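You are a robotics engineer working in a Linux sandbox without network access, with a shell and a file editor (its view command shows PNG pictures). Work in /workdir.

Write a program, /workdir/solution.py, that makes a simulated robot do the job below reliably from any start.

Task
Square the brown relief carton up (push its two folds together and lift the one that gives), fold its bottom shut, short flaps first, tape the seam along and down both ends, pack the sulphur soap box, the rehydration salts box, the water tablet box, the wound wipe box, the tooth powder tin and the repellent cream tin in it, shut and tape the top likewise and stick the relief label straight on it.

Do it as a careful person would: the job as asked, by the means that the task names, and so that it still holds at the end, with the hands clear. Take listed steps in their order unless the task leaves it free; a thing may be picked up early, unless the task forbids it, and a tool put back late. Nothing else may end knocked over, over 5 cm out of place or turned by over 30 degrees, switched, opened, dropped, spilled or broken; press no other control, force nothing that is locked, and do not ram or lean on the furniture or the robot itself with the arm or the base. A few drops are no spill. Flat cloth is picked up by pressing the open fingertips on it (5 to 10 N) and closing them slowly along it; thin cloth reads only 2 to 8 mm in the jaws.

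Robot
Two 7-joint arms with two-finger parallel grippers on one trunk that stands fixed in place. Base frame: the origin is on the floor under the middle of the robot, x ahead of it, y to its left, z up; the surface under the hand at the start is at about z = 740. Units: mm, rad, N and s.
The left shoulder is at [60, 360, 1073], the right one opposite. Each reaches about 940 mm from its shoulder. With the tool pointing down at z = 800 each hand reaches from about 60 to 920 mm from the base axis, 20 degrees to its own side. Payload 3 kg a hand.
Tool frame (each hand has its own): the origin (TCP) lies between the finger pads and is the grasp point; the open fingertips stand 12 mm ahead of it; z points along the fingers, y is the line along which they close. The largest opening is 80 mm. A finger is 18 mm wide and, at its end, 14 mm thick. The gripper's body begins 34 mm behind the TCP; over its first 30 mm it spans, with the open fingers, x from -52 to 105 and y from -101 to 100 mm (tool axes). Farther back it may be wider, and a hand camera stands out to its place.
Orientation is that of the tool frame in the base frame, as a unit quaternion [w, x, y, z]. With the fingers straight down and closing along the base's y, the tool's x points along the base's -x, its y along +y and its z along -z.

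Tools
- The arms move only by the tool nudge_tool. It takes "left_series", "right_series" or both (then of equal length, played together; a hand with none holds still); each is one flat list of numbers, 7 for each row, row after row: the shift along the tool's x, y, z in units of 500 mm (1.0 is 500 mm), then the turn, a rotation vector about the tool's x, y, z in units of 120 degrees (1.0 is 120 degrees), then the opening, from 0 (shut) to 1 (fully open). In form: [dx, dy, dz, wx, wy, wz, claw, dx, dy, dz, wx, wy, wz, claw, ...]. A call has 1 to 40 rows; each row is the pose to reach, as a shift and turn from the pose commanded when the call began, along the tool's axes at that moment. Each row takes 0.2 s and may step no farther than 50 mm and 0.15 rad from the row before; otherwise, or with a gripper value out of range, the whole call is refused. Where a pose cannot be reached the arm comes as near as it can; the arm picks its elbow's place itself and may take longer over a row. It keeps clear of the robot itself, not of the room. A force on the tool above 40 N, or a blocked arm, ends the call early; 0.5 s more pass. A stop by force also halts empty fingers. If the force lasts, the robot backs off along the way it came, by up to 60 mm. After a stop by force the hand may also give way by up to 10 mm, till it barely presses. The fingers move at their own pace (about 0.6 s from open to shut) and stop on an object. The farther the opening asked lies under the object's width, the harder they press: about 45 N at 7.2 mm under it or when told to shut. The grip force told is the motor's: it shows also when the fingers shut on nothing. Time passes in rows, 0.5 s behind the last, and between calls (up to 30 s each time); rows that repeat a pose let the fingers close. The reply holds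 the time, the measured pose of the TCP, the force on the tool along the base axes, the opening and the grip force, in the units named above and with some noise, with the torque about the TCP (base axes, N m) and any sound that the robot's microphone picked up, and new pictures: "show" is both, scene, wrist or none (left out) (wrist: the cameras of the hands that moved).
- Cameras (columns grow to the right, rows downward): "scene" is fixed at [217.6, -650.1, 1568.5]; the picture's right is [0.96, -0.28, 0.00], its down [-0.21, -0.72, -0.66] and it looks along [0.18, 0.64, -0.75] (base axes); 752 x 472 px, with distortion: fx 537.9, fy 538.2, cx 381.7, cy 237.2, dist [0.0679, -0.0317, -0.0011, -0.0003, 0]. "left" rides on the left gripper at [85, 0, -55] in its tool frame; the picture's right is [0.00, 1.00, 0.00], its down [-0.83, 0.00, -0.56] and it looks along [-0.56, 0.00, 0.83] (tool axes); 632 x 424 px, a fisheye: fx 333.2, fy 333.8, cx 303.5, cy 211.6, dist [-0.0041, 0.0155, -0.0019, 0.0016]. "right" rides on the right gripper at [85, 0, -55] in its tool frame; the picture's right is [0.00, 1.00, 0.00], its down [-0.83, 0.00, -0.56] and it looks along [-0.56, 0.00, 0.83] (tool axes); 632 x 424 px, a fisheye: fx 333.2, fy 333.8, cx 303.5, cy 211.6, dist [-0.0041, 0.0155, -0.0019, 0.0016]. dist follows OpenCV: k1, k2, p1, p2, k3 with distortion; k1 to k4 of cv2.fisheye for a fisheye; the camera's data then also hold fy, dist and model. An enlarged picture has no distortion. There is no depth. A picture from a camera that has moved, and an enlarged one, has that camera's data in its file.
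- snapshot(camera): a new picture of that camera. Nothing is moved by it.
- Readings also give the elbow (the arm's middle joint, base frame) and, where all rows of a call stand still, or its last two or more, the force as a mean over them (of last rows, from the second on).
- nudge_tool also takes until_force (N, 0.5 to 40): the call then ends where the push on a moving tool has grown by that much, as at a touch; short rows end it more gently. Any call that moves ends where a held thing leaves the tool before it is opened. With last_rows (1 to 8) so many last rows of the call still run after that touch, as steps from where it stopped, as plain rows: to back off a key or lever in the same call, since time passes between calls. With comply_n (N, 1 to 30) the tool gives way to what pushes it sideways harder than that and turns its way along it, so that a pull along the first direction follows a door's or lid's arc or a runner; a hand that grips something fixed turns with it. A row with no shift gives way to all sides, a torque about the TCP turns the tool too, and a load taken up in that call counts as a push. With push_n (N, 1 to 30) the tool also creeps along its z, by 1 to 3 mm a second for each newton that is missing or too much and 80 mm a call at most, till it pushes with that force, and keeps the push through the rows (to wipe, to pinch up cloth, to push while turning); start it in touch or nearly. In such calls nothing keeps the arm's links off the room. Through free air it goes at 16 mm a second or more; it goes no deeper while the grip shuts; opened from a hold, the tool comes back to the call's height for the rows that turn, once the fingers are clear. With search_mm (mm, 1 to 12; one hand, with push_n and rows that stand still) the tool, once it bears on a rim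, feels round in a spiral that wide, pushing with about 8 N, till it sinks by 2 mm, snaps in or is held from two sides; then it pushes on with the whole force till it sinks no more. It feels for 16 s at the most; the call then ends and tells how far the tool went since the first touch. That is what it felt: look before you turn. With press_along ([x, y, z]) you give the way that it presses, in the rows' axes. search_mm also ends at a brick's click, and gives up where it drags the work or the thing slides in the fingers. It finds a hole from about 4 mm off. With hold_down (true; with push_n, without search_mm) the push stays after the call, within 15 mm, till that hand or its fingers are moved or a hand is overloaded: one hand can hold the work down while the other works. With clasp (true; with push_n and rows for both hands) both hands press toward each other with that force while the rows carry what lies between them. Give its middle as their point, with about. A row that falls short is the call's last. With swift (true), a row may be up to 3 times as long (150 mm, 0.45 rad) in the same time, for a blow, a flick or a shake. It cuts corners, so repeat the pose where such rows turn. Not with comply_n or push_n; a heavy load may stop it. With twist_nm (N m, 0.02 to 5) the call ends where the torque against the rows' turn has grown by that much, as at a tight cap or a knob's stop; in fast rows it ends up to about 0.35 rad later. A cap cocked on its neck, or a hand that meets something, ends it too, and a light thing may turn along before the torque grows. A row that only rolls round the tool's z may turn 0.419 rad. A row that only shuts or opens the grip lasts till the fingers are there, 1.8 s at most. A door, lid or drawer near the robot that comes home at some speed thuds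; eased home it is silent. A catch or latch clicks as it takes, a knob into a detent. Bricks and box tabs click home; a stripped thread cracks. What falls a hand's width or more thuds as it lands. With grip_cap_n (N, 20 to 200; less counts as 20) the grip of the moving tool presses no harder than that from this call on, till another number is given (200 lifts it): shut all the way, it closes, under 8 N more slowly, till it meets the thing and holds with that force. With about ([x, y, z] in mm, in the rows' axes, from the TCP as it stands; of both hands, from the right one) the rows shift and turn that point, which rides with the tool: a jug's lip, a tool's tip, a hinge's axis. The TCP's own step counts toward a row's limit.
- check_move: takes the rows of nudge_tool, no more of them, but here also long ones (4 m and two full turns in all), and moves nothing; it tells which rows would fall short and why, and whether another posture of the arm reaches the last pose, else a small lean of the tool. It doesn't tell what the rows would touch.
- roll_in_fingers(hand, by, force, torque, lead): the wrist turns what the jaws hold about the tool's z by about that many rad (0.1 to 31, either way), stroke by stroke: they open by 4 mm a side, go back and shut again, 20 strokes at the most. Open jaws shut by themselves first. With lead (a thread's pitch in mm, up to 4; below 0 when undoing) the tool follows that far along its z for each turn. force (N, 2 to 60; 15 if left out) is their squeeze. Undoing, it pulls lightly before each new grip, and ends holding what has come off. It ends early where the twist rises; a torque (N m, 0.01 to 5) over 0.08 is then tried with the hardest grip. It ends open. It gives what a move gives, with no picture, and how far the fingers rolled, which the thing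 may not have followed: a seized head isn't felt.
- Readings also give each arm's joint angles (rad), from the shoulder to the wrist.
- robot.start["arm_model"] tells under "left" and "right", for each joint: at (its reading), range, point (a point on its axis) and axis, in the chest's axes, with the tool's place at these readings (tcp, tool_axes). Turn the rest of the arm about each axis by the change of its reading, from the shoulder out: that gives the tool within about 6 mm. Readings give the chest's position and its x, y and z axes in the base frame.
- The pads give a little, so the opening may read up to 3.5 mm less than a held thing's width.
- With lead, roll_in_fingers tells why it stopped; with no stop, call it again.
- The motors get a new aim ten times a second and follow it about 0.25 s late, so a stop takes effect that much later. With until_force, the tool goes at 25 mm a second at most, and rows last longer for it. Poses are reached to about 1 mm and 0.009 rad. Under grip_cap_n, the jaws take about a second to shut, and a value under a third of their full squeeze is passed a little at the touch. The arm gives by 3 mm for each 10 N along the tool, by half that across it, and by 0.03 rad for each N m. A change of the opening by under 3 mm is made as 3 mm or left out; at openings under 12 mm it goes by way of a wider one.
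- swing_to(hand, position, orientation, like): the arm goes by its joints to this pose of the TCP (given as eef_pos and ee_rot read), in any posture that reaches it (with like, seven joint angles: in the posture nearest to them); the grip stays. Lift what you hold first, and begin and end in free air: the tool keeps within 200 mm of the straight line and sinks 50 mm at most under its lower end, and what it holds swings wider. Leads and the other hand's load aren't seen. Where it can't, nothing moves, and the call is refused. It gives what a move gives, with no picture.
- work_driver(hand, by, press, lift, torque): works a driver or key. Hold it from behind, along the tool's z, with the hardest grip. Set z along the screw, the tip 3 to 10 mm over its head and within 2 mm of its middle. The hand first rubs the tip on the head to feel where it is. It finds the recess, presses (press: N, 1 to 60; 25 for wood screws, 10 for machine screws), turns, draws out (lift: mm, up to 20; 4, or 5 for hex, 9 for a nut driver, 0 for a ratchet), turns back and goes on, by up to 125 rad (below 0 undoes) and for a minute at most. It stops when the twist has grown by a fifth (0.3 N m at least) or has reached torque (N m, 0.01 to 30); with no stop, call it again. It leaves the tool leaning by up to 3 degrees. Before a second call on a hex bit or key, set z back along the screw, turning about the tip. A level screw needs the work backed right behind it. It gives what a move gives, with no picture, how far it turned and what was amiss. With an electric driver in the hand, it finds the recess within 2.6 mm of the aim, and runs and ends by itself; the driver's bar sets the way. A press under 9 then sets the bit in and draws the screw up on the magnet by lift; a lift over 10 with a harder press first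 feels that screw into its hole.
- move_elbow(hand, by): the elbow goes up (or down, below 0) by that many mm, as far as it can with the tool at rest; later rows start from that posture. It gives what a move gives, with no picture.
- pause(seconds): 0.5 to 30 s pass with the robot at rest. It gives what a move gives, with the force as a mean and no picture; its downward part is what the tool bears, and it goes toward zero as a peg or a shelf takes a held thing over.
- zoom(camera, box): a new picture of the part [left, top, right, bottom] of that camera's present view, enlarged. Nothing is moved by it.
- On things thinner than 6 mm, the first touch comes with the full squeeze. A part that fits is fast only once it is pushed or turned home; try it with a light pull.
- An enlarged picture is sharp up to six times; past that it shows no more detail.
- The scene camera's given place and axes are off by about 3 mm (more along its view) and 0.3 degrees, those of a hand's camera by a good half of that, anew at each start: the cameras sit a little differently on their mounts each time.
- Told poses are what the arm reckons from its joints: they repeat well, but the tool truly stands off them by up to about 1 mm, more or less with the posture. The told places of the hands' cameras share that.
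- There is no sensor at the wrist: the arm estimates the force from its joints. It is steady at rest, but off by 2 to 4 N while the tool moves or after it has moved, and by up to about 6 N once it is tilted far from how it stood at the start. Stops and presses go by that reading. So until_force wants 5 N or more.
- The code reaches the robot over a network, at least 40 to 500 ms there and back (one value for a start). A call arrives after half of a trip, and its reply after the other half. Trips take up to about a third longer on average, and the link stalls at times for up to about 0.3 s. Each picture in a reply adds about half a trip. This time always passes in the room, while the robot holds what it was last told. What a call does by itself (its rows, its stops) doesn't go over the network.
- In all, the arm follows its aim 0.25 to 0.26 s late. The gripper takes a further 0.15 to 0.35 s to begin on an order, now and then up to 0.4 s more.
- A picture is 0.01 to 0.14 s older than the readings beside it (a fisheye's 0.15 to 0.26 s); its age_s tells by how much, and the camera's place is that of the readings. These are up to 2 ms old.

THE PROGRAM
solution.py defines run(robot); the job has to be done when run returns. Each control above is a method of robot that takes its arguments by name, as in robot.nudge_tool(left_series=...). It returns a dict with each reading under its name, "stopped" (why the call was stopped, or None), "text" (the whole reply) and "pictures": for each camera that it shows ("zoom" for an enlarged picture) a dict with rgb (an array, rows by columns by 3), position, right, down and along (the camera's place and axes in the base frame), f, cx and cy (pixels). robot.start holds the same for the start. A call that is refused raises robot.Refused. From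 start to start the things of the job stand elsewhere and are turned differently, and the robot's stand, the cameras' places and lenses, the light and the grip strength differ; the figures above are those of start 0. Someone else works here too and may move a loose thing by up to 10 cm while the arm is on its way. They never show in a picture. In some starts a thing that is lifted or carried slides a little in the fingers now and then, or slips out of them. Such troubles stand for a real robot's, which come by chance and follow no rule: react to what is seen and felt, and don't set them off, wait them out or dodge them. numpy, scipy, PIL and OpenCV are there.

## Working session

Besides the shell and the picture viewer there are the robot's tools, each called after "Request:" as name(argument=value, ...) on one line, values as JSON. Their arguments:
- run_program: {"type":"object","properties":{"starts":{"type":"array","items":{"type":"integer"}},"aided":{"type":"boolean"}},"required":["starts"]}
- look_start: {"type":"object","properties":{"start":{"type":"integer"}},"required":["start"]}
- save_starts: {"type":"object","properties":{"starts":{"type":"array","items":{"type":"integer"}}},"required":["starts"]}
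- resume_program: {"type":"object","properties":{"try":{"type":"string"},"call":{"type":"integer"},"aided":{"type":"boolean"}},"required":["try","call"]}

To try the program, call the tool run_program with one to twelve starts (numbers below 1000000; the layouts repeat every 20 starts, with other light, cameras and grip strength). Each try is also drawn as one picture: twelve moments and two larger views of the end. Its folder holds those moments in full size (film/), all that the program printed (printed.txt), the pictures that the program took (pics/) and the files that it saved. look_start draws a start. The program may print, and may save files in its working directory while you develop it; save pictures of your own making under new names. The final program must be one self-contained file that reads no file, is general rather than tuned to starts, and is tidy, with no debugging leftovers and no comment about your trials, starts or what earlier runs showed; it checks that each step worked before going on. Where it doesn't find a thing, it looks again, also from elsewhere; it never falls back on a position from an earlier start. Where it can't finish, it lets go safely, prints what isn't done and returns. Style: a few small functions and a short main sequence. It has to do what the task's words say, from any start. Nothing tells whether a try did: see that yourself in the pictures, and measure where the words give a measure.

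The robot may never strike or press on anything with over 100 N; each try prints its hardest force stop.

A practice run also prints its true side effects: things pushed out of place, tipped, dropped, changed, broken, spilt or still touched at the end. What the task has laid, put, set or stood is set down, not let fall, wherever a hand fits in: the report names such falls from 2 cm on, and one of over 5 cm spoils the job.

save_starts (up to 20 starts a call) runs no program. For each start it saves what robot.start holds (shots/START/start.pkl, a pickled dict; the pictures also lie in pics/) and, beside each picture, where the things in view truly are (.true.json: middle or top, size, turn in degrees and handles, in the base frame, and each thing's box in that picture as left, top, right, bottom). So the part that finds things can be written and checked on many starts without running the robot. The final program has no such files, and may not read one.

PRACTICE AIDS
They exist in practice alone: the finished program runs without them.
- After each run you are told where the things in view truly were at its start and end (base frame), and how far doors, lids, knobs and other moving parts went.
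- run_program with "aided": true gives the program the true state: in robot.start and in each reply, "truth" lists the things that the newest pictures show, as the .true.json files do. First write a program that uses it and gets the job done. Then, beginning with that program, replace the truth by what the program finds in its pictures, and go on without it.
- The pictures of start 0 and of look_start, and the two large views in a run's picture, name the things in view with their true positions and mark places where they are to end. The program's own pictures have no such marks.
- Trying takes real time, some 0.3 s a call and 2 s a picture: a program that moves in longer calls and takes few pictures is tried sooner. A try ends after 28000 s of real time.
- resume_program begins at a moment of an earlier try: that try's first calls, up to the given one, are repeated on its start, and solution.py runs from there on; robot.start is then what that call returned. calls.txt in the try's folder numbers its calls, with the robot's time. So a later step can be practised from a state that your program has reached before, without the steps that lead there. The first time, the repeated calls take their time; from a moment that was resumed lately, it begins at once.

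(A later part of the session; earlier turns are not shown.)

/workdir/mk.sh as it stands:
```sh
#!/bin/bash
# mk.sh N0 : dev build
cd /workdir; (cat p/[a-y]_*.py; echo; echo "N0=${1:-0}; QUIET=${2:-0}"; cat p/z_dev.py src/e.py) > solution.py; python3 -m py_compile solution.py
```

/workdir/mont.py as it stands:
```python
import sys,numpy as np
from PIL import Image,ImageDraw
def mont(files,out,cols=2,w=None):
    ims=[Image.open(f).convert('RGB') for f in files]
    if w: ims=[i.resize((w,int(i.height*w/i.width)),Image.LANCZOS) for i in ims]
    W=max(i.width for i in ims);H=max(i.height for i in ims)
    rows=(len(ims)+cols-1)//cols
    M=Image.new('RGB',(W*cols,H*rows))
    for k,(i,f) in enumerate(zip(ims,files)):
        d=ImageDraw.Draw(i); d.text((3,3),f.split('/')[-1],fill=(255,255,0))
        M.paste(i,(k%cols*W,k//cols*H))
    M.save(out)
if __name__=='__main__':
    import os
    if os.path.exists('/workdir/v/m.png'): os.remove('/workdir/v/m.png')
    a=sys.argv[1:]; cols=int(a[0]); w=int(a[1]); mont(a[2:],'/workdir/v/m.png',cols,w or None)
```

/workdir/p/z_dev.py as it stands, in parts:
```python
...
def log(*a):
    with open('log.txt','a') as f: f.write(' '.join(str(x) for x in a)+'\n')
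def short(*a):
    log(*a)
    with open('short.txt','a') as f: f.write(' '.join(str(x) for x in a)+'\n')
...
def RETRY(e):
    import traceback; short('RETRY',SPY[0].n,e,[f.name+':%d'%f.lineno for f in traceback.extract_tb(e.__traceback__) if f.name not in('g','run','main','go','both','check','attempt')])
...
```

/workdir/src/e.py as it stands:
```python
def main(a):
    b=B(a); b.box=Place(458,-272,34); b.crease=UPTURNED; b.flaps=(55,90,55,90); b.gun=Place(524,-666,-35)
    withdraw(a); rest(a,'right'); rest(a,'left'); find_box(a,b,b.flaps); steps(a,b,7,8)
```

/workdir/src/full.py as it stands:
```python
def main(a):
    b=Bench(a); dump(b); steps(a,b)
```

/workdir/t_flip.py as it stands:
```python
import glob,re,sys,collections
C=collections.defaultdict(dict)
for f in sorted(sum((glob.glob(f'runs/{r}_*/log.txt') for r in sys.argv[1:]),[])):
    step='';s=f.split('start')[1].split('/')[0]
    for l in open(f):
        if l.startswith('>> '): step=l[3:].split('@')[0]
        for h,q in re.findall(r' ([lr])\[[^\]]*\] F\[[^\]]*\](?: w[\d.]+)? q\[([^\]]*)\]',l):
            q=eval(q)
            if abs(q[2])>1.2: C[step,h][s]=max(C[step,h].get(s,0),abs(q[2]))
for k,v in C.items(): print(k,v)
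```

```bash
cd /workdir; grep -vE "rep|rip|fit@" runs/133_start26/log.txt | sed -E 's/ F\[[^]]*\]//g' | cut -c1-130 | head -64
```

```text
178[476] l[572,-56,1169] q[0.3,0.3,0.4,1.6,0.2,1.2,-1.2] 
179[477] r[334,-485,1168] q[-0.5,-0.8,-0.1,2.5,0.2,1.5,-1.8] 
180[478] r[334,-485,1168] q[-0.5,-0.8,-0.1,2.5,0.2,1.5,-1.8] 
181[481]S r[450,-540,1100] q[-0.4,-0.4,0.0,2.4,-0.0,1.1,-0.4] 
182[482] r[450,-540,1100] q[-0.4,-0.4,0.0,2.4,-0.0,1.1,-0.4] 
183[483] l[572,-56,1169] q[0.3,0.3,0.4,1.6,0.2,1.2,-1.2] 
184[485]S l[450,540,1100] q[-0.4,-0.4,-0.0,2.4,-0.0,1.1,-0.4] 
185[486] l[451,540,1099] q[-0.4,-0.4,-0.0,2.4,-0.0,1.1,-0.4] 
186[490] l[328,-88,1228] q[0.1,-0.4,0.8,2.0,0.3,1.2,-0.2] r[457,-497,1227] q[-0.1,-0.4,-0.3,2.1,0.1,1.5,-1.9] 
187[491] l[328,-88,1228] q[0.1,-0.4,0.8,2.0,0.3,1.2,-0.2] 
188[494]S l[330,-88,1227] q[1.0,-0.3,0.0,2.0,-0.0,1.1,0.1] 
189[495] l[328,-88,1227] q[1.0,-0.3,0.0,2.0,-0.0,1.1,0.1] 
190[496] l[329,-88,1227] q[1.0,-0.3,0.0,2.0,-0.0,1.1,0.1] r[457,-497,1227] q[-0.1,-0.4,-0.3,2.1,0.1,1.5,-1.9] 
>> tape the bottom @190
191[499]S l[303,-164,1039] q[0.8,0.0,0.4,2.2,-0.7,0.7,1.4] 
192[503] l[310,-172,1004] q[0.8,0.1,0.4,2.2,-0.8,0.6,1.5] r[550,-298,1123] q[0.3,0.0,-0.1,1.9,-0.1,1.6,-3.3] 
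193[505] l[311,-173,1000] q[0.8,0.1,0.4,2.2,-0.8,0.6,1.5] r[527,-226,1031] q[0.3,0.1,-0.0,2.1,-0.1,1.4,-3.4] 
194[507] r[528,-226,947] q[0.3,0.2,-0.0,2.2,-0.1,1.2,-3.4] 
195[509] l[400,-306,966] q[0.9,0.6,0.4,1.6,-0.9,0.8,1.4] 
196[510] l[400,-306,948] q[0.9,0.6,0.3,1.6,-0.9,0.7,1.4] 
197[512] l[400,-307,942] q[0.9,0.6,0.3,1.6,-0.9,0.7,1.4] 
198[514] r[602,-320,1092] q[0.2,0.2,-0.1,1.8,-0.1,1.5,-3.6] 
199[518] r[422,-230,1185] q[0.2,-0.7,0.3,2.4,-0.3,1.2,-1.8] 
200[519] r[422,-230,1185] q[0.2,-0.6,0.3,2.4,-0.3,1.2,-1.8] 
201[521] r[458,-497,1229] q[-0.0,-0.4,-0.3,2.1,0.1,1.5,-1.9] 
202[522] r[457,-497,1229] q[-0.0,-0.4,-0.3,2.1,0.1,1.5,-1.9] 
> take_gun @202
203[523] r[457,-497,1229] q[-0.0,-0.4,-0.3,2.1,0.1,1.5,-1.9] 
204[527]S r[478,-636,1056] q[-0.5,-0.1,-0.1,2.2,-0.0,1.1,0.0] 
205[528] r[478,-636,1056] q[-0.5,-0.1,-0.1,2.2,-0.0,1.1,0.0] 
206[529] r[478,-636,1056] q[-0.5,-0.1,-0.1,2.2,-0.0,1.1,0.0] 
207[530] r[478,-636,1056] q[-0.5,-0.1,-0.1,2.2,-0.0,1.1,0.0] 
208[532]S r[478,-655,1010] q[-0.9,-0.1,0.3,2.5,0.1,0.5,-0.1] 
209[533] r[479,-656,841] q[-0.8,0.3,0.1,2.5,-0.4,0.0,0.3] 
210[534] r[479,-656,840] q[-0.8,0.3,0.1,2.5,-0.4,0.0,0.3] 
211[536] r[479,-655,816] q[-0.7,0.4,-0.0,2.5,-0.4,-0.1,0.3] 
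212[538] r[479,-656,770] q[-0.6,0.5,-0.1,2.5,-0.4,-0.2,0.3] 
213[540] r[478,-656,771] w21.8 q[-0.6,0.5,-0.1,2.5,-0.4,-0.2,0.3] 
214[542] r[479,-655,815] w21.8 q[-0.7,0.4,0.0,2.5,-0.4,-0.1,0.3] 
> stroke @214
215[544] r[478,-656,1000] w21.8 q[-1.0,-0.1,0.4,2.5,0.1,0.4,-0.1] 
216[548]S r[565,-426,1183] w21.8 q[-0.9,0.5,0.6,1.4,0.6,2.2,0.9] 
217[551] r[595,-174,1067] w21.8 q[-0.6,0.6,0.7,1.7,0.7,1.7,1.0] 
218[554] r[588,-180,1104] w22.6 q[-0.6,0.5,0.7,1.7,0.8,1.7,1.1] 
219[558] r[552,-204,1131] w21.8 q[-0.7,0.3,0.7,1.8,0.8,1.8,0.9] 
220[561] r[516,-229,1126] w21.8 q[-0.8,0.2,0.7,2.0,0.8,1.9,0.8] 
221[563] l[333,-145,1031] q[0.7,0.0,0.4,2.3,-0.7,0.6,1.3] 
222[566] r[425,-291,1126] w21.8 q[-0.9,-0.1,0.6,2.2,0.8,2.0,0.6] 
223[569] l[504,-196,973] q[0.6,0.5,0.3,1.8,-0.2,0.5,0.0] 
224[570] l[504,-197,943] q[0.6,0.5,0.3,1.8,-0.2,0.5,0.0] 
225[573] l[504,-197,942] q[0.6,0.5,0.3,1.8,-0.2,0.5,0.0] 
226[575] r[388,-315,1126] w21.8 q[-0.9,-0.2,0.5,2.3,0.8,2.1,0.5] 
  z -1.8 5.9 43.3
227[578] r[247,-409,1059] w21.8 q[-1.0,-0.2,0.1,2.6,0.5,2.1,-0.8] 
228[582] r[230,-421,1033] w21.8 q[-1.0,-0.2,0.1,2.7,0.4,2.1,-0.8] 
229[584] r[228,-422,999] w22.1 q[-1.0,-0.1,0.1,2.7,0.4,1.9,-1.0] 
230[586] r[242,-413,1014] w22.1 q[-0.9,-0.1,0.1,2.7,0.4,2.0,-0.8] 
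231[587] r[254,-406,1028] w22.1 q[-0.9,-0.2,0.1,2.6,0.5,2.0,-0.6] 
232[588] r[264,-398,1038] w22.1 q[-1.0,-0.2,0.2,2.6,0.5,2.0,-0.5] 
233[590] r[273,-393,1045] w22.1 q[-0.9,-0.2,0.2,2.6,0.5,2.0,-0.5] 
   233 TEXT ['heard: snap']
234[593] r[300,-374,1143] w21.8 q[-0.9,-0.4,0.3,2.4,0.6,2.3,0.1] 
235[596] l[391,-67,1054] q[0.5,-0.2,0.4,2.4,0.1,0.5,-0.2] 
236[598] r[486,-561,1010] w21.8 q[-0.9,0.6,0.3,1.6,0.3,2.2,0.5] 
```

```bash
cd /workdir; cp src/full.py src/e.py; ./mk.sh 0 0; cat > H.sh <<'E'
#!/bin/bash
# H.sh RUN : what went amiss in each start
for d in /workdir/runs/$1_*; do echo "## $(basename $d) done=$(grep -c DONE $d/log.txt) $(grep -h 'tails' $d/short.txt | cut -c15- | tr '\n' ' ')"; grep -E "MOVED|TROUBLE|RETRY|REFUSED|left the|thud|limit|out of reach|leant|Error|Traceback" $d/short.txt | sed -E 's/ q\[[^]]*\]//g; s/out of reach, approached as far as the arm can//; s/; the commanded.*one//' | tail -n ${2:-8} | cut -c1-190; done
E
chmod +x H.sh
```

```text
(no output)
```

Request:
run_program(starts=[25,26,28,22,24,31,36,39], aided=true)

```text
start 25: the program ran to its end; ended at 1180 s after 397 calls; force stops 0; side effects: none; picture: runs/134_start25/film.png
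truly, at the start (base frame, mm): brown relief carton middle [608.0, -55.0, 742.0], turned -125.0 degrees; sulphur soap box middle [442.0, 136.0, 754.0], turned -124.0 degrees; brown relief carton inside top [575.0, -32.0, 838.0], turned -125.0 degrees; rehydration salts box middle [575.0, 217.0, 756.0], turned 3.0 degrees; water tablet box middle [455.0, 317.0, 752.0], turned -93.0 degrees; wound wipe box middle [585.0, 325.0, 755.0], turned 127.0 degrees; tooth powder tin middle [568.0, 133.0, 757.0], turned -81.0 degrees; repellent cream tin middle [714.0, 349.0, 754.0], turned 38.0 degrees; relief label middle [682.0, 171.0, 815.0], turned -87.0 degrees; brown relief carton back wall middle [500.0, -211.0, 752.0], turned to 178.0 degrees (shut 90.0, open 0.0); brown relief carton back top flap middle [577.0, -264.0, 752.0], turned to 0.0 degrees (shut 90.0, open 0.0); brown relief carton left wall middle [616.0, -42.0, 749.0], turned to 2.0 degrees (shut 90.0, open 0.0); brown relief carton left top flap middle [690.0, -93.0, 749.0], turned to 0.0 degrees (shut 90.0, open 0.0); brown relief carton front top flap middle [685.0, -108.0, 742.0], turned to 0.0 degrees (shut 90.0, open 0.0); brown relief carton back bottom flap middle [423.0, -158.0, 752.0], turned to 0.0 degrees (shut 90.0, open 0.0); brown relief carton right bottom flap middle [417.0, -172.0, 745.0], turned to -0.0 degrees (shut 90.0, open 0.0)
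truly, at the end (base frame, mm): brown relief carton middle [547.0, -53.0, 787.0], turned -23.0 degrees; relief label middle [529.0, -102.0, 835.0], turned -113.0 degrees; brown relief carton back top flap middle [489.0, -187.0, 833.0], turned to 89.9 degrees (shut 90.0, open 0.0); brown relief carton left top flap middle [450.0, -118.0, 829.0], turned to 89.9 degrees (shut 90.0, open 0.0); brown relief carton front top flap middle [528.0, -98.0, 833.0], turned to 90.2 degrees (shut 90.0, open 0.0); brown relief carton right top flap middle [568.0, -166.0, 829.0], turned to 89.9 degrees (shut 90.0, open 0.0)
truly, parts that move: brown relief carton back wall turns from 90 (shut) to 0 (open) degrees: 178 at the start, 45 to 178 on the way, 89.5 at the end; brown relief carton back top flap turns from 90 (shut) to 0 (open) degrees: 0 at the start, -98.1 to 90.2 on the way, 89.9 at the end; brown relief carton left wall turns from 90 (shut) to 0 (open) degrees: 2 at the start, 2 to 135 on the way, 90.5 at the end; brown relief carton left top flap turns from 90 (shut) to 0 (open) degrees: 0 at the start, 0 to 103.9 on the way, 89.9 at the end; brown relief carton front top flap turns from 90 (shut) to 0 (open) degrees: 0 at the start, -99.7 to 90.8 on the way, 90.2 at the end; brown relief carton back bottom flap turns from 90 (shut) to 0 (open) degrees: 0 at the start, 0 to 90.3 on the way, 90 at the end; brown relief carton right bottom flap turns from 90 (shut) to 0 (open) degrees: -0 at the start, -0 to 146.4 on the way, 89.8 at the end; brown relief carton left bottom flap turns from 90 (shut) to 0 (open) degrees: 0 at the start, 0 to 146.4 on the way, 89.8 at the end

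start 26: the program ran to its end; ended at 867 s after 370 calls; force stops 0; side effects: relief carton right top is still touched; picture: runs/134_start26/film.png
truly, at the start (base frame, mm): brown relief carton middle [471.0, -220.0, 742.0], turned -70.0 degrees; sulphur soap box middle [389.0, 59.0, 754.0], turned 168.0 degrees; brown relief carton inside top [434.0, -234.0, 838.0], turned -70.0 degrees; rehydration salts box middle [509.0, 73.0, 756.0], turned 154.0 degrees; water tablet box middle [388.0, 179.0, 752.0], turned -61.0 degrees; wound wipe box middle [517.0, -34.0, 755.0], turned 74.0 degrees; tooth powder tin middle [718.0, 177.0, 757.0], turned 107.0 degrees; repellent cream tin middle [639.0, 122.0, 754.0], turned -61.0 degrees; relief label middle [639.0, 7.0, 815.0], turned -103.0 degrees; brown relief carton left wall middle [466.0, -206.0, 749.0], turned to 2.0 degrees (shut 90.0, open 0.0); brown relief carton left top flap middle [551.0, -176.0, 749.0], turned to 0.0 degrees (shut 90.0, open 0.0); brown relief carton front top flap middle [559.0, -189.0, 742.0], turned to 0.0 degrees (shut 90.0, open 0.0); label feeder middle [666.0, 1.0, 777.0], turned -103.0 degrees; brown relief carton left bottom flap middle [381.0, -237.0, 749.0], turned to 0.0 degrees (shut 90.0, open 0.0); brown relief carton back wall middle [535.0, -399.0, 752.0], turned to 178.0 degrees (shut 90.0, open 0.0); brown relief carton front bottom flap middle [383.0, -252.0, 742.0], turned to 0.0 degrees (shut 90.0, open 0.0)
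truly, at the end (base frame, mm): brown relief carton middle [403.0, -194.0, 787.0], turned 33.0 degrees; sulphur soap box middle [466.0, -215.0, 761.0], turned -145.0 degrees; brown relief carton inside top [456.0, -276.0, 748.0], turned 33.0 degrees; rehydration salts box middle [515.0, -290.0, 763.0], turned -145.0 degrees; water tablet box middle [395.0, -262.0, 759.0], turned -144.0 degrees; wound wipe box middle [404.0, -258.0, 786.0], turned 36.0 degrees; tooth powder tin middle [674.0, -87.0, 757.0], turned -162.0 degrees; repellent cream tin middle [468.0, -214.0, 789.0], turned 64.0 degrees; relief label middle [639.0, 7.0, 815.0], turned -103.0 degrees; label feeder middle [666.0, 0.0, 777.0], turned -103.0 degrees; brown relief carton right wall middle [549.0, -215.0, 787.0], turned to 90.4 degrees (shut 90.0, open 0.0); brown relief carton right top flap middle [548.0, -216.0, 877.0], turned to 1.3 degrees (shut 90.0, open 0.0); brown relief carton right bottom flap middle [508.0, -241.0, 745.0], turned to 89.8 degrees (shut 90.0, open 0.0); carton leaflet middle [882.0, -251.0, 873.0], turned -96.0 degrees; brown relief carton front bottom flap middle [429.0, -235.0, 742.0], turned to 90.0 degrees (shut 90.0, open 0.0); brown relief carton back top flap middle [529.0, -392.0, 859.0], turned to -57.5 degrees (shut 90.0, open 0.0)
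truly, parts that move: brown relief carton left wall turns from 90 (shut) to 0 (open) degrees: 2 at the start, 2 to 134.3 on the way, 90.4 at the end; brown relief carton left top flap turns from 90 (shut) to 0 (open) degrees: 0 at the start, -0.1 to 0 on the way, -0.1 at the end; brown relief carton front top flap turns from 90 (shut) to 0 (open) degrees: 0 at the start, -99.4 to 1.9 on the way, -58.8 at the end; brown relief carton left bottom flap turns from 90 (shut) to 0 (open) degrees: 0 at the start, 0 to 146.9 on the way, 89.8 at the end; brown relief carton back wall turns from 90 (shut) to 0 (open) degrees: 178 at the start, 45.7 to 178 on the way, 89.6 at the end; brown relief carton front bottom flap turns from 90 (shut) to 0 (open) degrees: 0 at the start, -0.2 to 90.3 on the way, 90 at the end; brown relief carton back bottom flap turns from 90 (shut) to 0 (open) degrees: 0 at the start, 0 to 90.3 on the way, 89.9 at the end; brown relief carton right bottom flap turns from 90 (shut) to 0 (open) degrees: -0 at the start, -0 to 145.9 on the way, 89.8 at the end
Trying again: stopped in row 3 (left hand): the arm was blocked (forearm on something outside); the commanded pose is now the measured one
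Trying again: stopped in row 3 (left hand): the arm was blocked (forearm on something outside); the commanded pose is now the measured one
Trying again: stopped in row 3 (left hand): the arm was blocked (forearm on something outside); the commanded pose is now the measured one
Trying again: stopped in row 3 (left hand): the arm was blocked (forearm on something outside); the commanded pose is now the measured one

start 28: the program ran to its end; ended at 1573 s after 644 calls; force stops 0; side effects: none; picture: runs/134_start28/film.png
truly, at the start (base frame, mm): brown relief carton middle [403.0, -235.0, 742.0], turned -90.0 degrees; sulphur soap box middle [279.0, -74.0, 754.0], turned 87.0 degrees; brown relief carton inside top [363.0, -235.0, 838.0], turned -90.0 degrees; rehydration salts box middle [400.0, 62.0, 756.0], turned -102.0 degrees; water tablet box middle [271.0, 114.0, 752.0], turned 140.0 degrees; wound wipe box middle [604.0, 161.0, 755.0], turned -171.0 degrees; tooth powder tin middle [418.0, 173.0, 757.0], turned -168.0 degrees; repellent cream tin middle [504.0, 170.0, 754.0], turned 111.0 degrees; relief label middle [516.0, -34.0, 815.0], turned -90.0 degrees; brown relief carton back top flap middle [497.0, -425.0, 752.0], turned to 0.0 degrees (shut 90.0, open 0.0); brown relief carton back wall middle [403.0, -425.0, 752.0], turned to 178.0 degrees (shut 90.0, open 0.0); brown relief carton right top flap middle [493.0, -440.0, 745.0], turned to -0.0 degrees (shut 90.0, open 0.0); brown relief carton right wall middle [403.0, -440.0, 745.0], turned to 2.0 degrees (shut 90.0, open 0.0); brown relief carton left top flap middle [493.0, -220.0, 749.0], turned to 0.0 degrees (shut 90.0, open 0.0); brown relief carton front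 top flap middle [497.0, -235.0, 742.0], turned to 0.0 degrees (shut 90.0, open 0.0); brown relief carton left wall middle [403.0, -220.0, 749.0], turned to 2.0 degrees (shut 90.0, open 0.0)
truly, at the end (base frame, mm): brown relief carton middle [467.0, -197.0, 787.0], turned -23.0 degrees; relief label middle [453.0, -244.0, 835.0], turned -113.0 degrees; brown relief carton back top flap middle [409.0, -330.0, 833.0], turned to 89.9 degrees (shut 90.0, open 0.0); brown relief carton left top flap middle [370.0, -261.0, 829.0], turned to 89.9 degrees (shut 90.0, open 0.0); brown relief carton front top flap middle [448.0, -241.0, 833.0], turned to 90.2 degrees (shut 90.0, open 0.0); brown relief carton right top flap middle [488.0, -310.0, 829.0], turned to 89.9 degrees (shut 90.0, open 0.0)
truly, parts that move: brown relief carton back top flap turns from 90 (shut) to 0 (open) degrees: 0 at the start, -99.5 to 90.3 on the way, 89.9 at the end; brown relief carton back wall turns from 90 (shut) to 0 (open) degrees: 178 at the start, 45.5 to 178 on the way, 89.7 at the end; brown relief carton right top flap turns from 90 (shut) to 0 (open) degrees: -0 at the start, -0 to 101.7 on the way, 89.9 at the end; brown relief carton right wall turns from 90 (shut) to 0 (open) degrees: 2 at the start, 2 to 134.5 on the way, 90.3 at the end; brown relief carton left top flap turns from 90 (shut) to 0 (open) degrees: 0 at the start, 0 to 101.7 on the way, 89.9 at the end; brown relief carton front top flap turns from 90 (shut) to 0 (open) degrees: 0 at the start, -98.7 to 90.8 on the way, 90.2 at the end; brown relief carton left wall turns from 90 (shut) to 0 (open) degrees: 2 at the start, 2 to 134.5 on the way, 90.3 at the end; brown relief carton back bottom flap turns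 from 90 (shut) to 0 (open) degrees: 0 at the start, 0 to 90.3 on the way, 90 at the end
Trying again: the tape does not lie as it should
Trying again: the tape does not lie as it should
Trying again: the tape does not lie as it should

start 22: the program ran to its end; ended at 1082 s after 426 calls; force stops 0; side effects: none; picture: runs/134_start22/film.png
truly, at the start (base frame, mm): brown relief carton middle [474.0, -234.0, 742.0], turned -77.0 degrees; sulphur soap box middle [457.0, 142.0, 754.0], turned 134.0 degrees; brown relief carton inside top [435.0, -243.0, 838.0], turned -77.0 degrees; rehydration salts box middle [481.0, 11.0, 756.0], turned -164.0 degrees; water tablet box middle [581.0, 120.0, 752.0], turned 178.0 degrees; wound wipe box middle [442.0, -72.0, 755.0], turned -174.0 degrees; tooth powder tin middle [666.0, 91.0, 757.0], turned -93.0 degrees; repellent cream tin middle [728.0, 169.0, 754.0], turned -162.0 degrees; relief label middle [655.0, -24.0, 815.0], turned -92.0 degrees; brown relief carton back wall middle [516.0, -420.0, 752.0], turned to 178.0 degrees (shut 90.0, open 0.0); brown relief carton back top flap middle [607.0, -399.0, 752.0], turned to 0.0 degrees (shut 90.0, open 0.0); brown relief carton right wall middle [519.0, -435.0, 745.0], turned to 2.0 degrees (shut 90.0, open 0.0); brown relief carton right top flap middle [607.0, -414.0, 745.0], turned to -0.0 degrees (shut 90.0, open 0.0); brown relief carton back bottom flap middle [424.0, -440.0, 752.0], turned to 0.0 degrees (shut 90.0, open 0.0); brown relief carton right bottom flap middle [431.0, -454.0, 745.0], turned to -0.0 degrees (shut 90.0, open 0.0); brown relief carton left wall middle [471.0, -220.0, 749.0], turned to 2.0 degrees (shut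 90.0, open 0.0)
truly, at the end (base frame, mm): brown relief carton middle [532.0, -160.0, 787.0], turned -23.0 degrees; relief label middle [520.0, -209.0, 835.0], turned -113.0 degrees; brown relief carton back top flap middle [471.0, -292.0, 833.0], turned to 89.9 degrees (shut 90.0, open 0.0); brown relief carton left top flap middle [433.0, -224.0, 829.0], turned to 89.9 degrees (shut 90.0, open 0.0); brown relief carton front top flap middle [513.0, -205.0, 833.0], turned to 90.1 degrees (shut 90.0, open 0.0); brown relief carton right top flap middle [551.0, -272.0, 829.0], turned to 89.9 degrees (shut 90.0, open 0.0)
truly, parts that move: brown relief carton back wall turns from 90 (shut) to 0 (open) degrees: 178 at the start, 45 to 178 on the way, 88.7 at the end; brown relief carton back top flap turns from 90 (shut) to 0 (open) degrees: 0 at the start, -98.9 to 90.3 on the way, 89.9 at the end; brown relief carton right wall turns from 90 (shut) to 0 (open) degrees: 2 at the start, 2 to 135 on the way, 91.3 at the end; brown relief carton right top flap turns from 90 (shut) to 0 (open) degrees: -0 at the start, -0 to 99 on the way, 89.9 at the end; brown relief carton back bottom flap turns from 90 (shut) to 0 (open) degrees: 0 at the start, 0 to 90.3 on the way, 90 at the end; brown relief carton right bottom flap turns from 90 (shut) to 0 (open) degrees: -0 at the start, -0 to 146 on the way, 89.8 at the end; brown relief carton left wall turns from 90 (shut) to 0 (open) degrees: 2 at the start, 2 to 135 on the way, 91.3 at the end; brown relief carton front bottom flap turns from 90 (shut) to 0 (open) degrees: 0 at the start, 0 to 90.3 on the way, 90 at the end

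start 24: the program ran to its end; ended at 975 s after 368 calls; force stops 0; side effects: none; picture: runs/134_start24/film.png
truly, at the start (base frame, mm): brown relief carton middle [419.0, -103.0, 742.0], turned -78.0 degrees; sulphur soap box middle [507.0, 180.0, 754.0], turned 135.0 degrees; brown relief carton inside top [380.0, -111.0, 838.0], turned -78.0 degrees; rehydration salts box middle [381.0, 215.0, 756.0], turned 175.0 degrees; water tablet box middle [541.0, 299.0, 752.0], turned 54.0 degrees; wound wipe box middle [458.0, 77.0, 755.0], turned 129.0 degrees; tooth powder tin middle [673.0, 247.0, 757.0], turned -121.0 degrees; repellent cream tin middle [759.0, 245.0, 754.0], turned -87.0 degrees; relief label middle [639.0, 122.0, 815.0], turned -83.0 degrees; brown relief carton back top flap middle [549.0, -270.0, 752.0], turned to 0.0 degrees (shut 90.0, open 0.0); brown relief carton back wall middle [457.0, -289.0, 752.0], turned to 178.0 degrees (shut 90.0, open 0.0); label feeder middle [667.0, 125.0, 777.0], turned -83.0 degrees; brown relief carton left top flap middle [504.0, -70.0, 749.0], turned to 0.0 degrees (shut 90.0, open 0.0); brown relief carton right top flap middle [548.0, -286.0, 745.0], turned to -0.0 degrees (shut 90.0, open 0.0); brown relief carton front top flap middle [511.0, -84.0, 742.0], turned to 0.0 degrees (shut 90.0, open 0.0); brown relief carton left wall middle [416.0, -88.0, 749.0], turned to 2.0 degrees (shut 90.0, open 0.0)
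truly, at the end (base frame, mm): brown relief carton middle [527.0, -113.0, 787.0], turned -23.0 degrees; relief label middle [508.0, -162.0, 835.0], turned -114.0 degrees; brown relief carton back top flap middle [470.0, -246.0, 833.0], turned to 90.0 degrees (shut 90.0, open 0.0); brown relief carton left top flap middle [430.0, -177.0, 829.0], turned to 89.9 degrees (shut 90.0, open 0.0); brown relief carton front top flap middle [508.0, -157.0, 833.0], turned to 90.1 degrees (shut 90.0, open 0.0); brown relief carton right top flap middle [547.0, -227.0, 829.0], turned to 89.9 degrees (shut 90.0, open 0.0)
truly, parts that move: brown relief carton back top flap turns from 90 (shut) to 0 (open) degrees: 0 at the start, -98.6 to 90.3 on the way, 90 at the end; brown relief carton back wall turns from 90 (shut) to 0 (open) degrees: 178 at the start, 45 to 178 on the way, 90.1 at the end; brown relief carton left top flap turns from 90 (shut) to 0 (open) degrees: 0 at the start, 0 to 101.4 on the way, 89.9 at the end; brown relief carton right top flap turns from 90 (shut) to 0 (open) degrees: -0 at the start, -0 to 99.4 on the way, 89.9 at the end; brown relief carton front top flap turns from 90 (shut) to 0 (open) degrees: 0 at the start, -99.3 to 90.7 on the way, 90.1 at the end; brown relief carton left wall turns from 90 (shut) to 0 (open) degrees: 2 at the start, 2 to 135 on the way, 89.9 at the end; brown relief carton back bottom flap turns from 90 (shut) to 0 (open) degrees: 0 at the start, 0 to 90.3 on the way, 90 at the end; brown relief carton right bottom flap turns from 90 (shut) to 0 (open) degrees: -0 at the start, -0 to 146.4 on the way, 89.8 at the end

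start 31: the program ran to its end; ended at 1129 s after 406 calls; force stops 0; side effects: none; picture: runs/134_start31/film.png
truly, at the start (base frame, mm): brown relief carton middle [376.0, -173.0, 742.0], turned -92.0 degrees; sulphur soap box middle [291.0, 48.0, 754.0], turned -173.0 degrees; brown relief carton inside top [336.0, -172.0, 838.0], turned -92.0 degrees; rehydration salts box middle [373.0, 207.0, 756.0], turned 99.0 degrees; water tablet box middle [249.0, 248.0, 752.0], turned 87.0 degrees; wound wipe box middle [373.0, 17.0, 755.0], turned 89.0 degrees; tooth powder tin middle [618.0, 247.0, 757.0], turned 124.0 degrees; repellent cream tin middle [496.0, 250.0, 754.0], turned 163.0 degrees; relief label middle [516.0, 66.0, 815.0], turned -90.0 degrees; carton leaflet middle [757.0, -230.0, 873.0], turned -90.0 degrees; brown relief carton back top flap middle [464.0, -365.0, 752.0], turned to 0.0 degrees (shut 90.0, open 0.0); brown relief carton front top flap middle [470.0, -176.0, 742.0], turned to 0.0 degrees (shut 90.0, open 0.0); brown relief carton left top flap middle [466.0, -160.0, 749.0], turned to 0.0 degrees (shut 90.0, open 0.0); label feeder middle [544.0, 66.0, 777.0], turned -90.0 degrees; brown relief carton back wall middle [371.0, -363.0, 752.0], turned to 178.0 degrees (shut 90.0, open 0.0); brown relief carton left wall middle [376.0, -158.0, 749.0], turned to 2.0 degrees (shut 90.0, open 0.0)
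truly, at the end (base frame, mm): brown relief carton middle [498.0, -166.0, 787.0], turned -23.0 degrees; relief label middle [491.0, -218.0, 835.0], turned -113.0 degrees; brown relief carton left top flap middle [402.0, -231.0, 829.0], turned to 89.9 degrees (shut 90.0, open 0.0); brown relief carton back top flap middle [442.0, -300.0, 833.0], turned to 89.9 degrees (shut 90.0, open 0.0); brown relief carton front top flap middle [479.0, -210.0, 833.0], turned to 90.1 degrees (shut 90.0, open 0.0); brown relief carton right top flap middle [520.0, -280.0, 829.0], turned to 89.9 degrees (shut 90.0, open 0.0)
truly, parts that move: brown relief carton back top flap turns from 90 (shut) to 0 (open) degrees: 0 at the start, -98.4 to 90.3 on the way, 89.9 at the end; brown relief carton front top flap turns from 90 (shut) to 0 (open) degrees: 0 at the start, -99.1 to 90.9 on the way, 90.1 at the end; brown relief carton left top flap turns from 90 (shut) to 0 (open) degrees: 0 at the start, 0 to 103.6 on the way, 89.9 at the end; brown relief carton back wall turns from 90 (shut) to 0 (open) degrees: 178 at the start, 45 to 178 on the way, 90.1 at the end; brown relief carton left wall turns from 90 (shut) to 0 (open) degrees: 2 at the start, 2 to 135 on the way, 89.9 at the end; brown relief carton back bottom flap turns from 90 (shut) to 0 (open) degrees: 0 at the start, 0 to 90.3 on the way, 90 at the end; brown relief carton right bottom flap turns from 90 (shut) to 0 (open) degrees: -0 at the start, -0 to 146.2 on the way, 89.8 at the end; brown relief carton right wall turns from 90 (shut) to 0 (open) degrees: 2 at the start, 2 to 90.9 on the way, 89.9 at the end

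start 36: the program ran to its end; ended at 1073 s after 385 calls; force stops 0; side effects: none; picture: runs/134_start36/film.png
truly, at the start (base frame, mm): brown relief carton middle [643.0, -76.0, 742.0], turned -95.0 degrees; sulphur soap box middle [534.0, 99.0, 754.0], turned -11.0 degrees; brown relief carton inside top [604.0, -73.0, 838.0], turned -95.0 degrees; rehydration salts box middle [445.0, 315.0, 756.0], turned 152.0 degrees; water tablet box middle [413.0, 216.0, 752.0], turned -117.0 degrees; wound wipe box middle [596.0, 334.0, 755.0], turned -140.0 degrees; tooth powder tin middle [714.0, 231.0, 757.0], turned -91.0 degrees; repellent cream tin middle [731.0, 310.0, 754.0], turned -135.0 degrees; relief label middle [666.0, 116.0, 815.0], turned -90.0 degrees; brown relief carton left wall middle [645.0, -61.0, 749.0], turned to 2.0 degrees (shut 90.0, open 0.0); brown relief carton back wall middle [626.0, -265.0, 752.0], turned to 178.0 degrees (shut 90.0, open 0.0); brown relief carton left bottom flap middle [555.0, -53.0, 749.0], turned to 0.0 degrees (shut 90.0, open 0.0); brown relief carton front bottom flap middle [550.0, -67.0, 742.0], turned to 0.0 degrees (shut 90.0, open 0.0); brown relief carton back bottom flap middle [532.0, -256.0, 752.0], turned to 0.0 degrees (shut 90.0, open 0.0); brown relief carton right wall middle [624.0, -281.0, 745.0], turned to 2.0 degrees (shut 90.0, open 0.0); brown relief carton right bottom flap middle [535.0, -272.0, 745.0], turned to -0.0 degrees (shut 90.0, open 0.0)
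truly, at the end (base frame, mm): brown relief carton middle [544.0, -113.0, 787.0], turned -24.0 degrees; relief label middle [525.0, -160.0, 835.0], turned -114.0 degrees; brown relief carton back top flap middle [484.0, -245.0, 833.0], turned to 89.9 degrees (shut 90.0, open 0.0); brown relief carton left top flap middle [446.0, -175.0, 829.0], turned to 89.9 degrees (shut 90.0, open 0.0); brown relief carton front top flap middle [525.0, -157.0, 833.0], turned to 90.2 degrees (shut 90.0, open 0.0); brown relief carton right top flap middle [563.0, -226.0, 829.0], turned to 89.9 degrees (shut 90.0, open 0.0)
truly, parts that move: brown relief carton left wall turns from 90 (shut) to 0 (open) degrees: 2 at the start, 2 to 135 on the way, 90.5 at the end; brown relief carton back wall turns from 90 (shut) to 0 (open) degrees: 178 at the start, 45 to 178 on the way, 89.5 at the end; brown relief carton left bottom flap turns from 90 (shut) to 0 (open) degrees: 0 at the start, 0 to 146.9 on the way, 89.8 at the end; brown relief carton front bottom flap turns from 90 (shut) to 0 (open) degrees: 0 at the start, -0.1 to 90.3 on the way, 90 at the end; brown relief carton back bottom flap turns from 90 (shut) to 0 (open) degrees: 0 at the start, 0 to 90.3 on the way, 90 at the end; brown relief carton right wall turns from 90 (shut) to 0 (open) degrees: 2 at the start, 2 to 135 on the way, 90.5 at the end; brown relief carton right bottom flap turns from 90 (shut) to 0 (open) degrees: -0 at the start, -0 to 146 on the way, 89.8 at the end; brown relief carton right top flap turns from 90 (shut) to 0 (open) degrees: -0 at the start, -0 to 100.6 on the way, 89.9 at the end

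start 39: the program ran to its end; ended at 1128 s after 401 calls; force stops 0; side effects: none; picture: runs/134_start39/film.png
truly, at the start (base frame, mm): brown relief carton middle [601.0, -200.0, 742.0], turned -100.0 degrees; sulphur soap box middle [514.0, -3.0, 754.0], turned -74.0 degrees; brown relief carton inside top [562.0, -193.0, 838.0], turned -100.0 degrees; rehydration salts box middle [614.0, -23.0, 756.0], turned -97.0 degrees; water tablet box middle [674.0, 210.0, 752.0], turned 104.0 degrees; wound wipe box middle [609.0, 98.0, 755.0], turned -24.0 degrees; tooth powder tin middle [481.0, 86.0, 757.0], turned -2.0 degrees; repellent cream tin middle [803.0, 138.0, 754.0], turned 15.0 degrees; relief label middle [744.0, 12.0, 815.0], turned -100.0 degrees; brown relief carton back bottom flap middle [474.0, -370.0, 752.0], turned to 0.0 degrees (shut 90.0, open 0.0); brown relief carton right bottom flap middle [475.0, -385.0, 745.0], turned to -0.0 degrees (shut 90.0, open 0.0); brown relief carton left bottom flap middle [515.0, -169.0, 749.0], turned to 0.0 degrees (shut 90.0, open 0.0); brown relief carton front bottom flap middle [508.0, -183.0, 742.0], turned to 0.0 degrees (shut 90.0, open 0.0); brown relief carton back wall middle [566.0, -387.0, 752.0], turned to 178.0 degrees (shut 90.0, open 0.0); label feeder middle [772.0, 7.0, 777.0], turned -100.0 degrees; brown relief carton right wall middle [564.0, -402.0, 745.0], turned to 2.0 degrees (shut 90.0, open 0.0)
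truly, at the end (base frame, mm): brown relief carton middle [580.0, -122.0, 787.0], turned -22.0 degrees; relief label middle [563.0, -169.0, 835.0], turned -112.0 degrees; brown relief carton back top flap middle [524.0, -256.0, 833.0], turned to 89.9 degrees (shut 90.0, open 0.0); brown relief carton left top flap middle [484.0, -188.0, 829.0], turned to 89.9 degrees (shut 90.0, open 0.0); brown relief carton front top flap middle [562.0, -166.0, 833.0], turned to 90.2 degrees (shut 90.0, open 0.0); brown relief carton right top flap middle [602.0, -235.0, 829.0], turned to 89.9 degrees (shut 90.0, open 0.0)
truly, parts that move: brown relief carton back bottom flap turns from 90 (shut) to 0 (open) degrees: 0 at the start, 0 to 90.3 on the way, 90 at the end; brown relief carton right bottom flap turns from 90 (shut) to 0 (open) degrees: -0 at the start, -0 to 146.4 on the way, 89.8 at the end; brown relief carton left bottom flap turns from 90 (shut) to 0 (open) degrees: 0 at the start, 0 to 146.4 on the way, 89.8 at the end; brown relief carton front bottom flap turns from 90 (shut) to 0 (open) degrees: 0 at the start, -0.2 to 90.3 on the way, 90 at the end; brown relief carton back wall turns from 90 (shut) to 0 (open) degrees: 178 at the start, 45 to 178 on the way, 89.4 at the end; brown relief carton right wall turns from 90 (shut) to 0 (open) degrees: 2 at the start, 2 to 135 on the way, 90.6 at the end; brown relief carton back top flap turns from 90 (shut) to 0 (open) degrees: 0 at the start, -99.3 to 90.3 on the way, 89.9 at the end; brown relief carton right top flap turns from 90 (shut) to 0 (open) degrees: -0 at the start, -0 to 100.8 on the way, 89.9 at the end
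```

```bash
cd /workdir; ./H.sh 134; python3 t_flip.py 134
```

```text
## 134_start22 done=1  [62, 60, -1.1, -0.4]  [90, 90, 0.3, -0.4] 
## 134_start24 done=1  [64, 62, -0.4, 0.3]  [36, 90, 1.9, 0.3] 
## 134_start25 done=1  [63, 62, 0.3, -1.1]  [37, 18, 1.9, -1.1] 
## 134_start26 done=0  [66, 61, -1.9, -1.1] 
   327 TEXT ['the left forearm leant on something, up to 24 N']
RETRY 327 stopped in row 3 (left hand): the arm was blocked (forearm on something outside) ['pack:1381', 'grab:1288', 'touched:213']
   328 TEXT ['left hand : row 13 (row 13: the arm is stretched; short by 7.0 mm and 0.0 rad)', 'the left forearm leant on something, up to 7 N']
   348 TEXT ['the left forearm leant on something, up to 20 N']
RETRY 348 stopped in row 3 (left hand): the arm was blocked (forearm on something outside) ['pack:1381', 'grab:1288', 'touched:213']
   349 TEXT ['left hand : row 14 (row 14: the arm is stretched; short by 20.0 mm and 0.0 rad)', 'the left forearm leant on something, up to 11 N']
   369 TEXT ['the left forearm leant on something, up to 28 N']
TROUBLE 369 stopped in row 3 (left hand): the arm was blocked (forearm on something outside) ['steps:1603', 'attempt:1506', 'pack:1381', 'grab:1288', 'touched:213', 'check:32']
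## 134_start28 done=1  [66, 88, -37.9, 36.4]  [38, 26, -37.9, 36.4]  [62, 27, -37.9, 36.4]  [63, 62, 1.1, 0.3]  [60, 40, 1.9, -1.1] 
295[724] r[433,-711,816] F[-1,1,1] w0.0 in row 5 (right hand): the held thing left the tool
RETRY 314 the tape does not lie as it should ['tape_shut:1194']
   517 TEXT ['left hand : row 2 (row 2: the arm is stretched; short by 23.0 mm and 0.0 rad)']
   604 TEXT ['left hand : row 12 (row 12: the arm would meet the other arm; short by 29.0 mm and 0.105 rad)']
REFUSED 606 swing_to left it found no way there; nothing moved
   606 TEXT ['left hand : row 1 (row 1: the arm would meet the other arm; short by 27.0 mm and 0.087 rad)']
REFUSED 607 swing_to left it found no way there; nothing moved
   607 TEXT ['left hand : row 1 (row 1: the arm would meet the other arm; short by 27.0 mm and 0.087 rad)']
## 134_start31 done=1  [63, 62, 2.6, 0.3]  [66, 32, 2.6, 1.1] 
## 134_start36 done=1  [64, 64, 1.1, -0.4]  [58, 70, 1.9, -1.1] 
## 134_start39 done=1  [66, 62, -1.1, 0.3]  [68, 64, 0.3, -1.1] 
('turn the carton upright ', 'r') {'26': 1.3, '28': 1.3, '31': 1.3}
```

```bash
cd /workdir; grep -E "^>|tooth|left the|RETRY" runs/134_start26/short.txt | sed -n '/pack the goods/,$p' | sed -E 's/ q\[[^]]*\]//g' | cut -c1-130 | head -36; awk '/^32[3-8]\[/' runs/134_start26/log.txt | cut -c1-120; python3 mont.py 2 1200 runs/134_start26/film/1[01]*.png
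```

```text
>> pack the goods @167
> grab @167 water tablet box
> stow @177 water tablet box left
> grab @184 rehydration salts box
> stow @191 rehydration salts box left
> grab @198 sulphur soap box
> stow @205 sulphur soap box left
> grab @212 wound wipe box
> set_aside @219 wound wipe box left
> grab @225 wound wipe box
> stow @232 wound wipe box left
> grab @239 tooth powder tin
  fit@243 tooth (719,175,21.8)  0.97 | [718,177,757] y107 t0
> stow @246 tooth powder tin left
248[650]S l[520,-169,1009] F[-4,-2,0] (left hand): the held thing left the tool; the commanded pose is now the measured one
   248 TEXT ['heard: thud', 'stopped (left hand): the held thing left the tool; the commanded pose is now the measured one']
> relocate @249 tooth powder tin
  fit@261 tooth (671,-87,75.7) [-4] 0.73 3182 | [674,-87,757] y-162 t0
  fit@261 tooth (674,-88,2.3) [1] 0.76 3437 | [674,-87,757] y-162 t0
> grab @263 repellent cream tin
> stow @273 repellent cream tin left
> grab @280 tooth powder tin
  fit@284 tooth (674,-89,-5.8)  0.85 | [674,-87,757] y-162 t0
RETRY 285 stopped in row 3 (left hand): the arm was blocked (forearm on something outside); the commanded pose is now the measured
> grab @298 tooth powder tin
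  fit@305 tooth (675,-89,16.5)  0.85 | [674,-87,757] y-162 t0
RETRY 306 stopped in row 3 (left hand): the arm was blocked (forearm on something outside); the commanded pose is now the measured
> grab @319 tooth powder tin
  fit@326 tooth (675,-90,16.7)  0.85 | [674,-87,757] y-162 t0
RETRY 327 stopped in row 3 (left hand): the arm was blocked (forearm on something outside); the commanded pose is now the measured
> grab @340 tooth powder tin
  fit@347 tooth (675,-89,17.6)  0.86 | [674,-87,757] y-162 t0
RETRY 348 stopped in row 3 (left hand): the arm was blocked (forearm on something outside); the commanded pose is now the measured
> grab @361 tooth powder tin
  fit@368 tooth (674,-89,20.2)  0.86 | [674,-87,757] y-162 t0
323[784] l[321,-90,1227] F[-1,0,-2] q[1.0,-0.3,0.0,2.0,-0.0,1.1,0.1] 
324[787]S l[662,-87,1010] F[-2,-2,-2] q[1.0,0.9,-0.4,1.0,-0.2,1.4,-0.9] 
325[789] l[673,-94,863] F[-1,-2,-1] q[1.0,1.1,-0.4,1.0,-0.1,1.2,-0.8] 
326[790] l[673,-94,863] F[-1,-2,-1] q[1.0,1.1,-0.4,1.0,-0.1,1.2,-0.8] 
327[792] l[672,-97,820] F[-2,0,-2] q[1.0,1.2,-0.4,0.9,-0.1,1.2,-0.8] in row 3 (left hand): the arm was blocked (forearm 
328[795] l[672,-96,1064] F[-2,-2,-1] q[0.9,1.1,-0.4,0.5,-0.1,1.7,-0.9] 
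```

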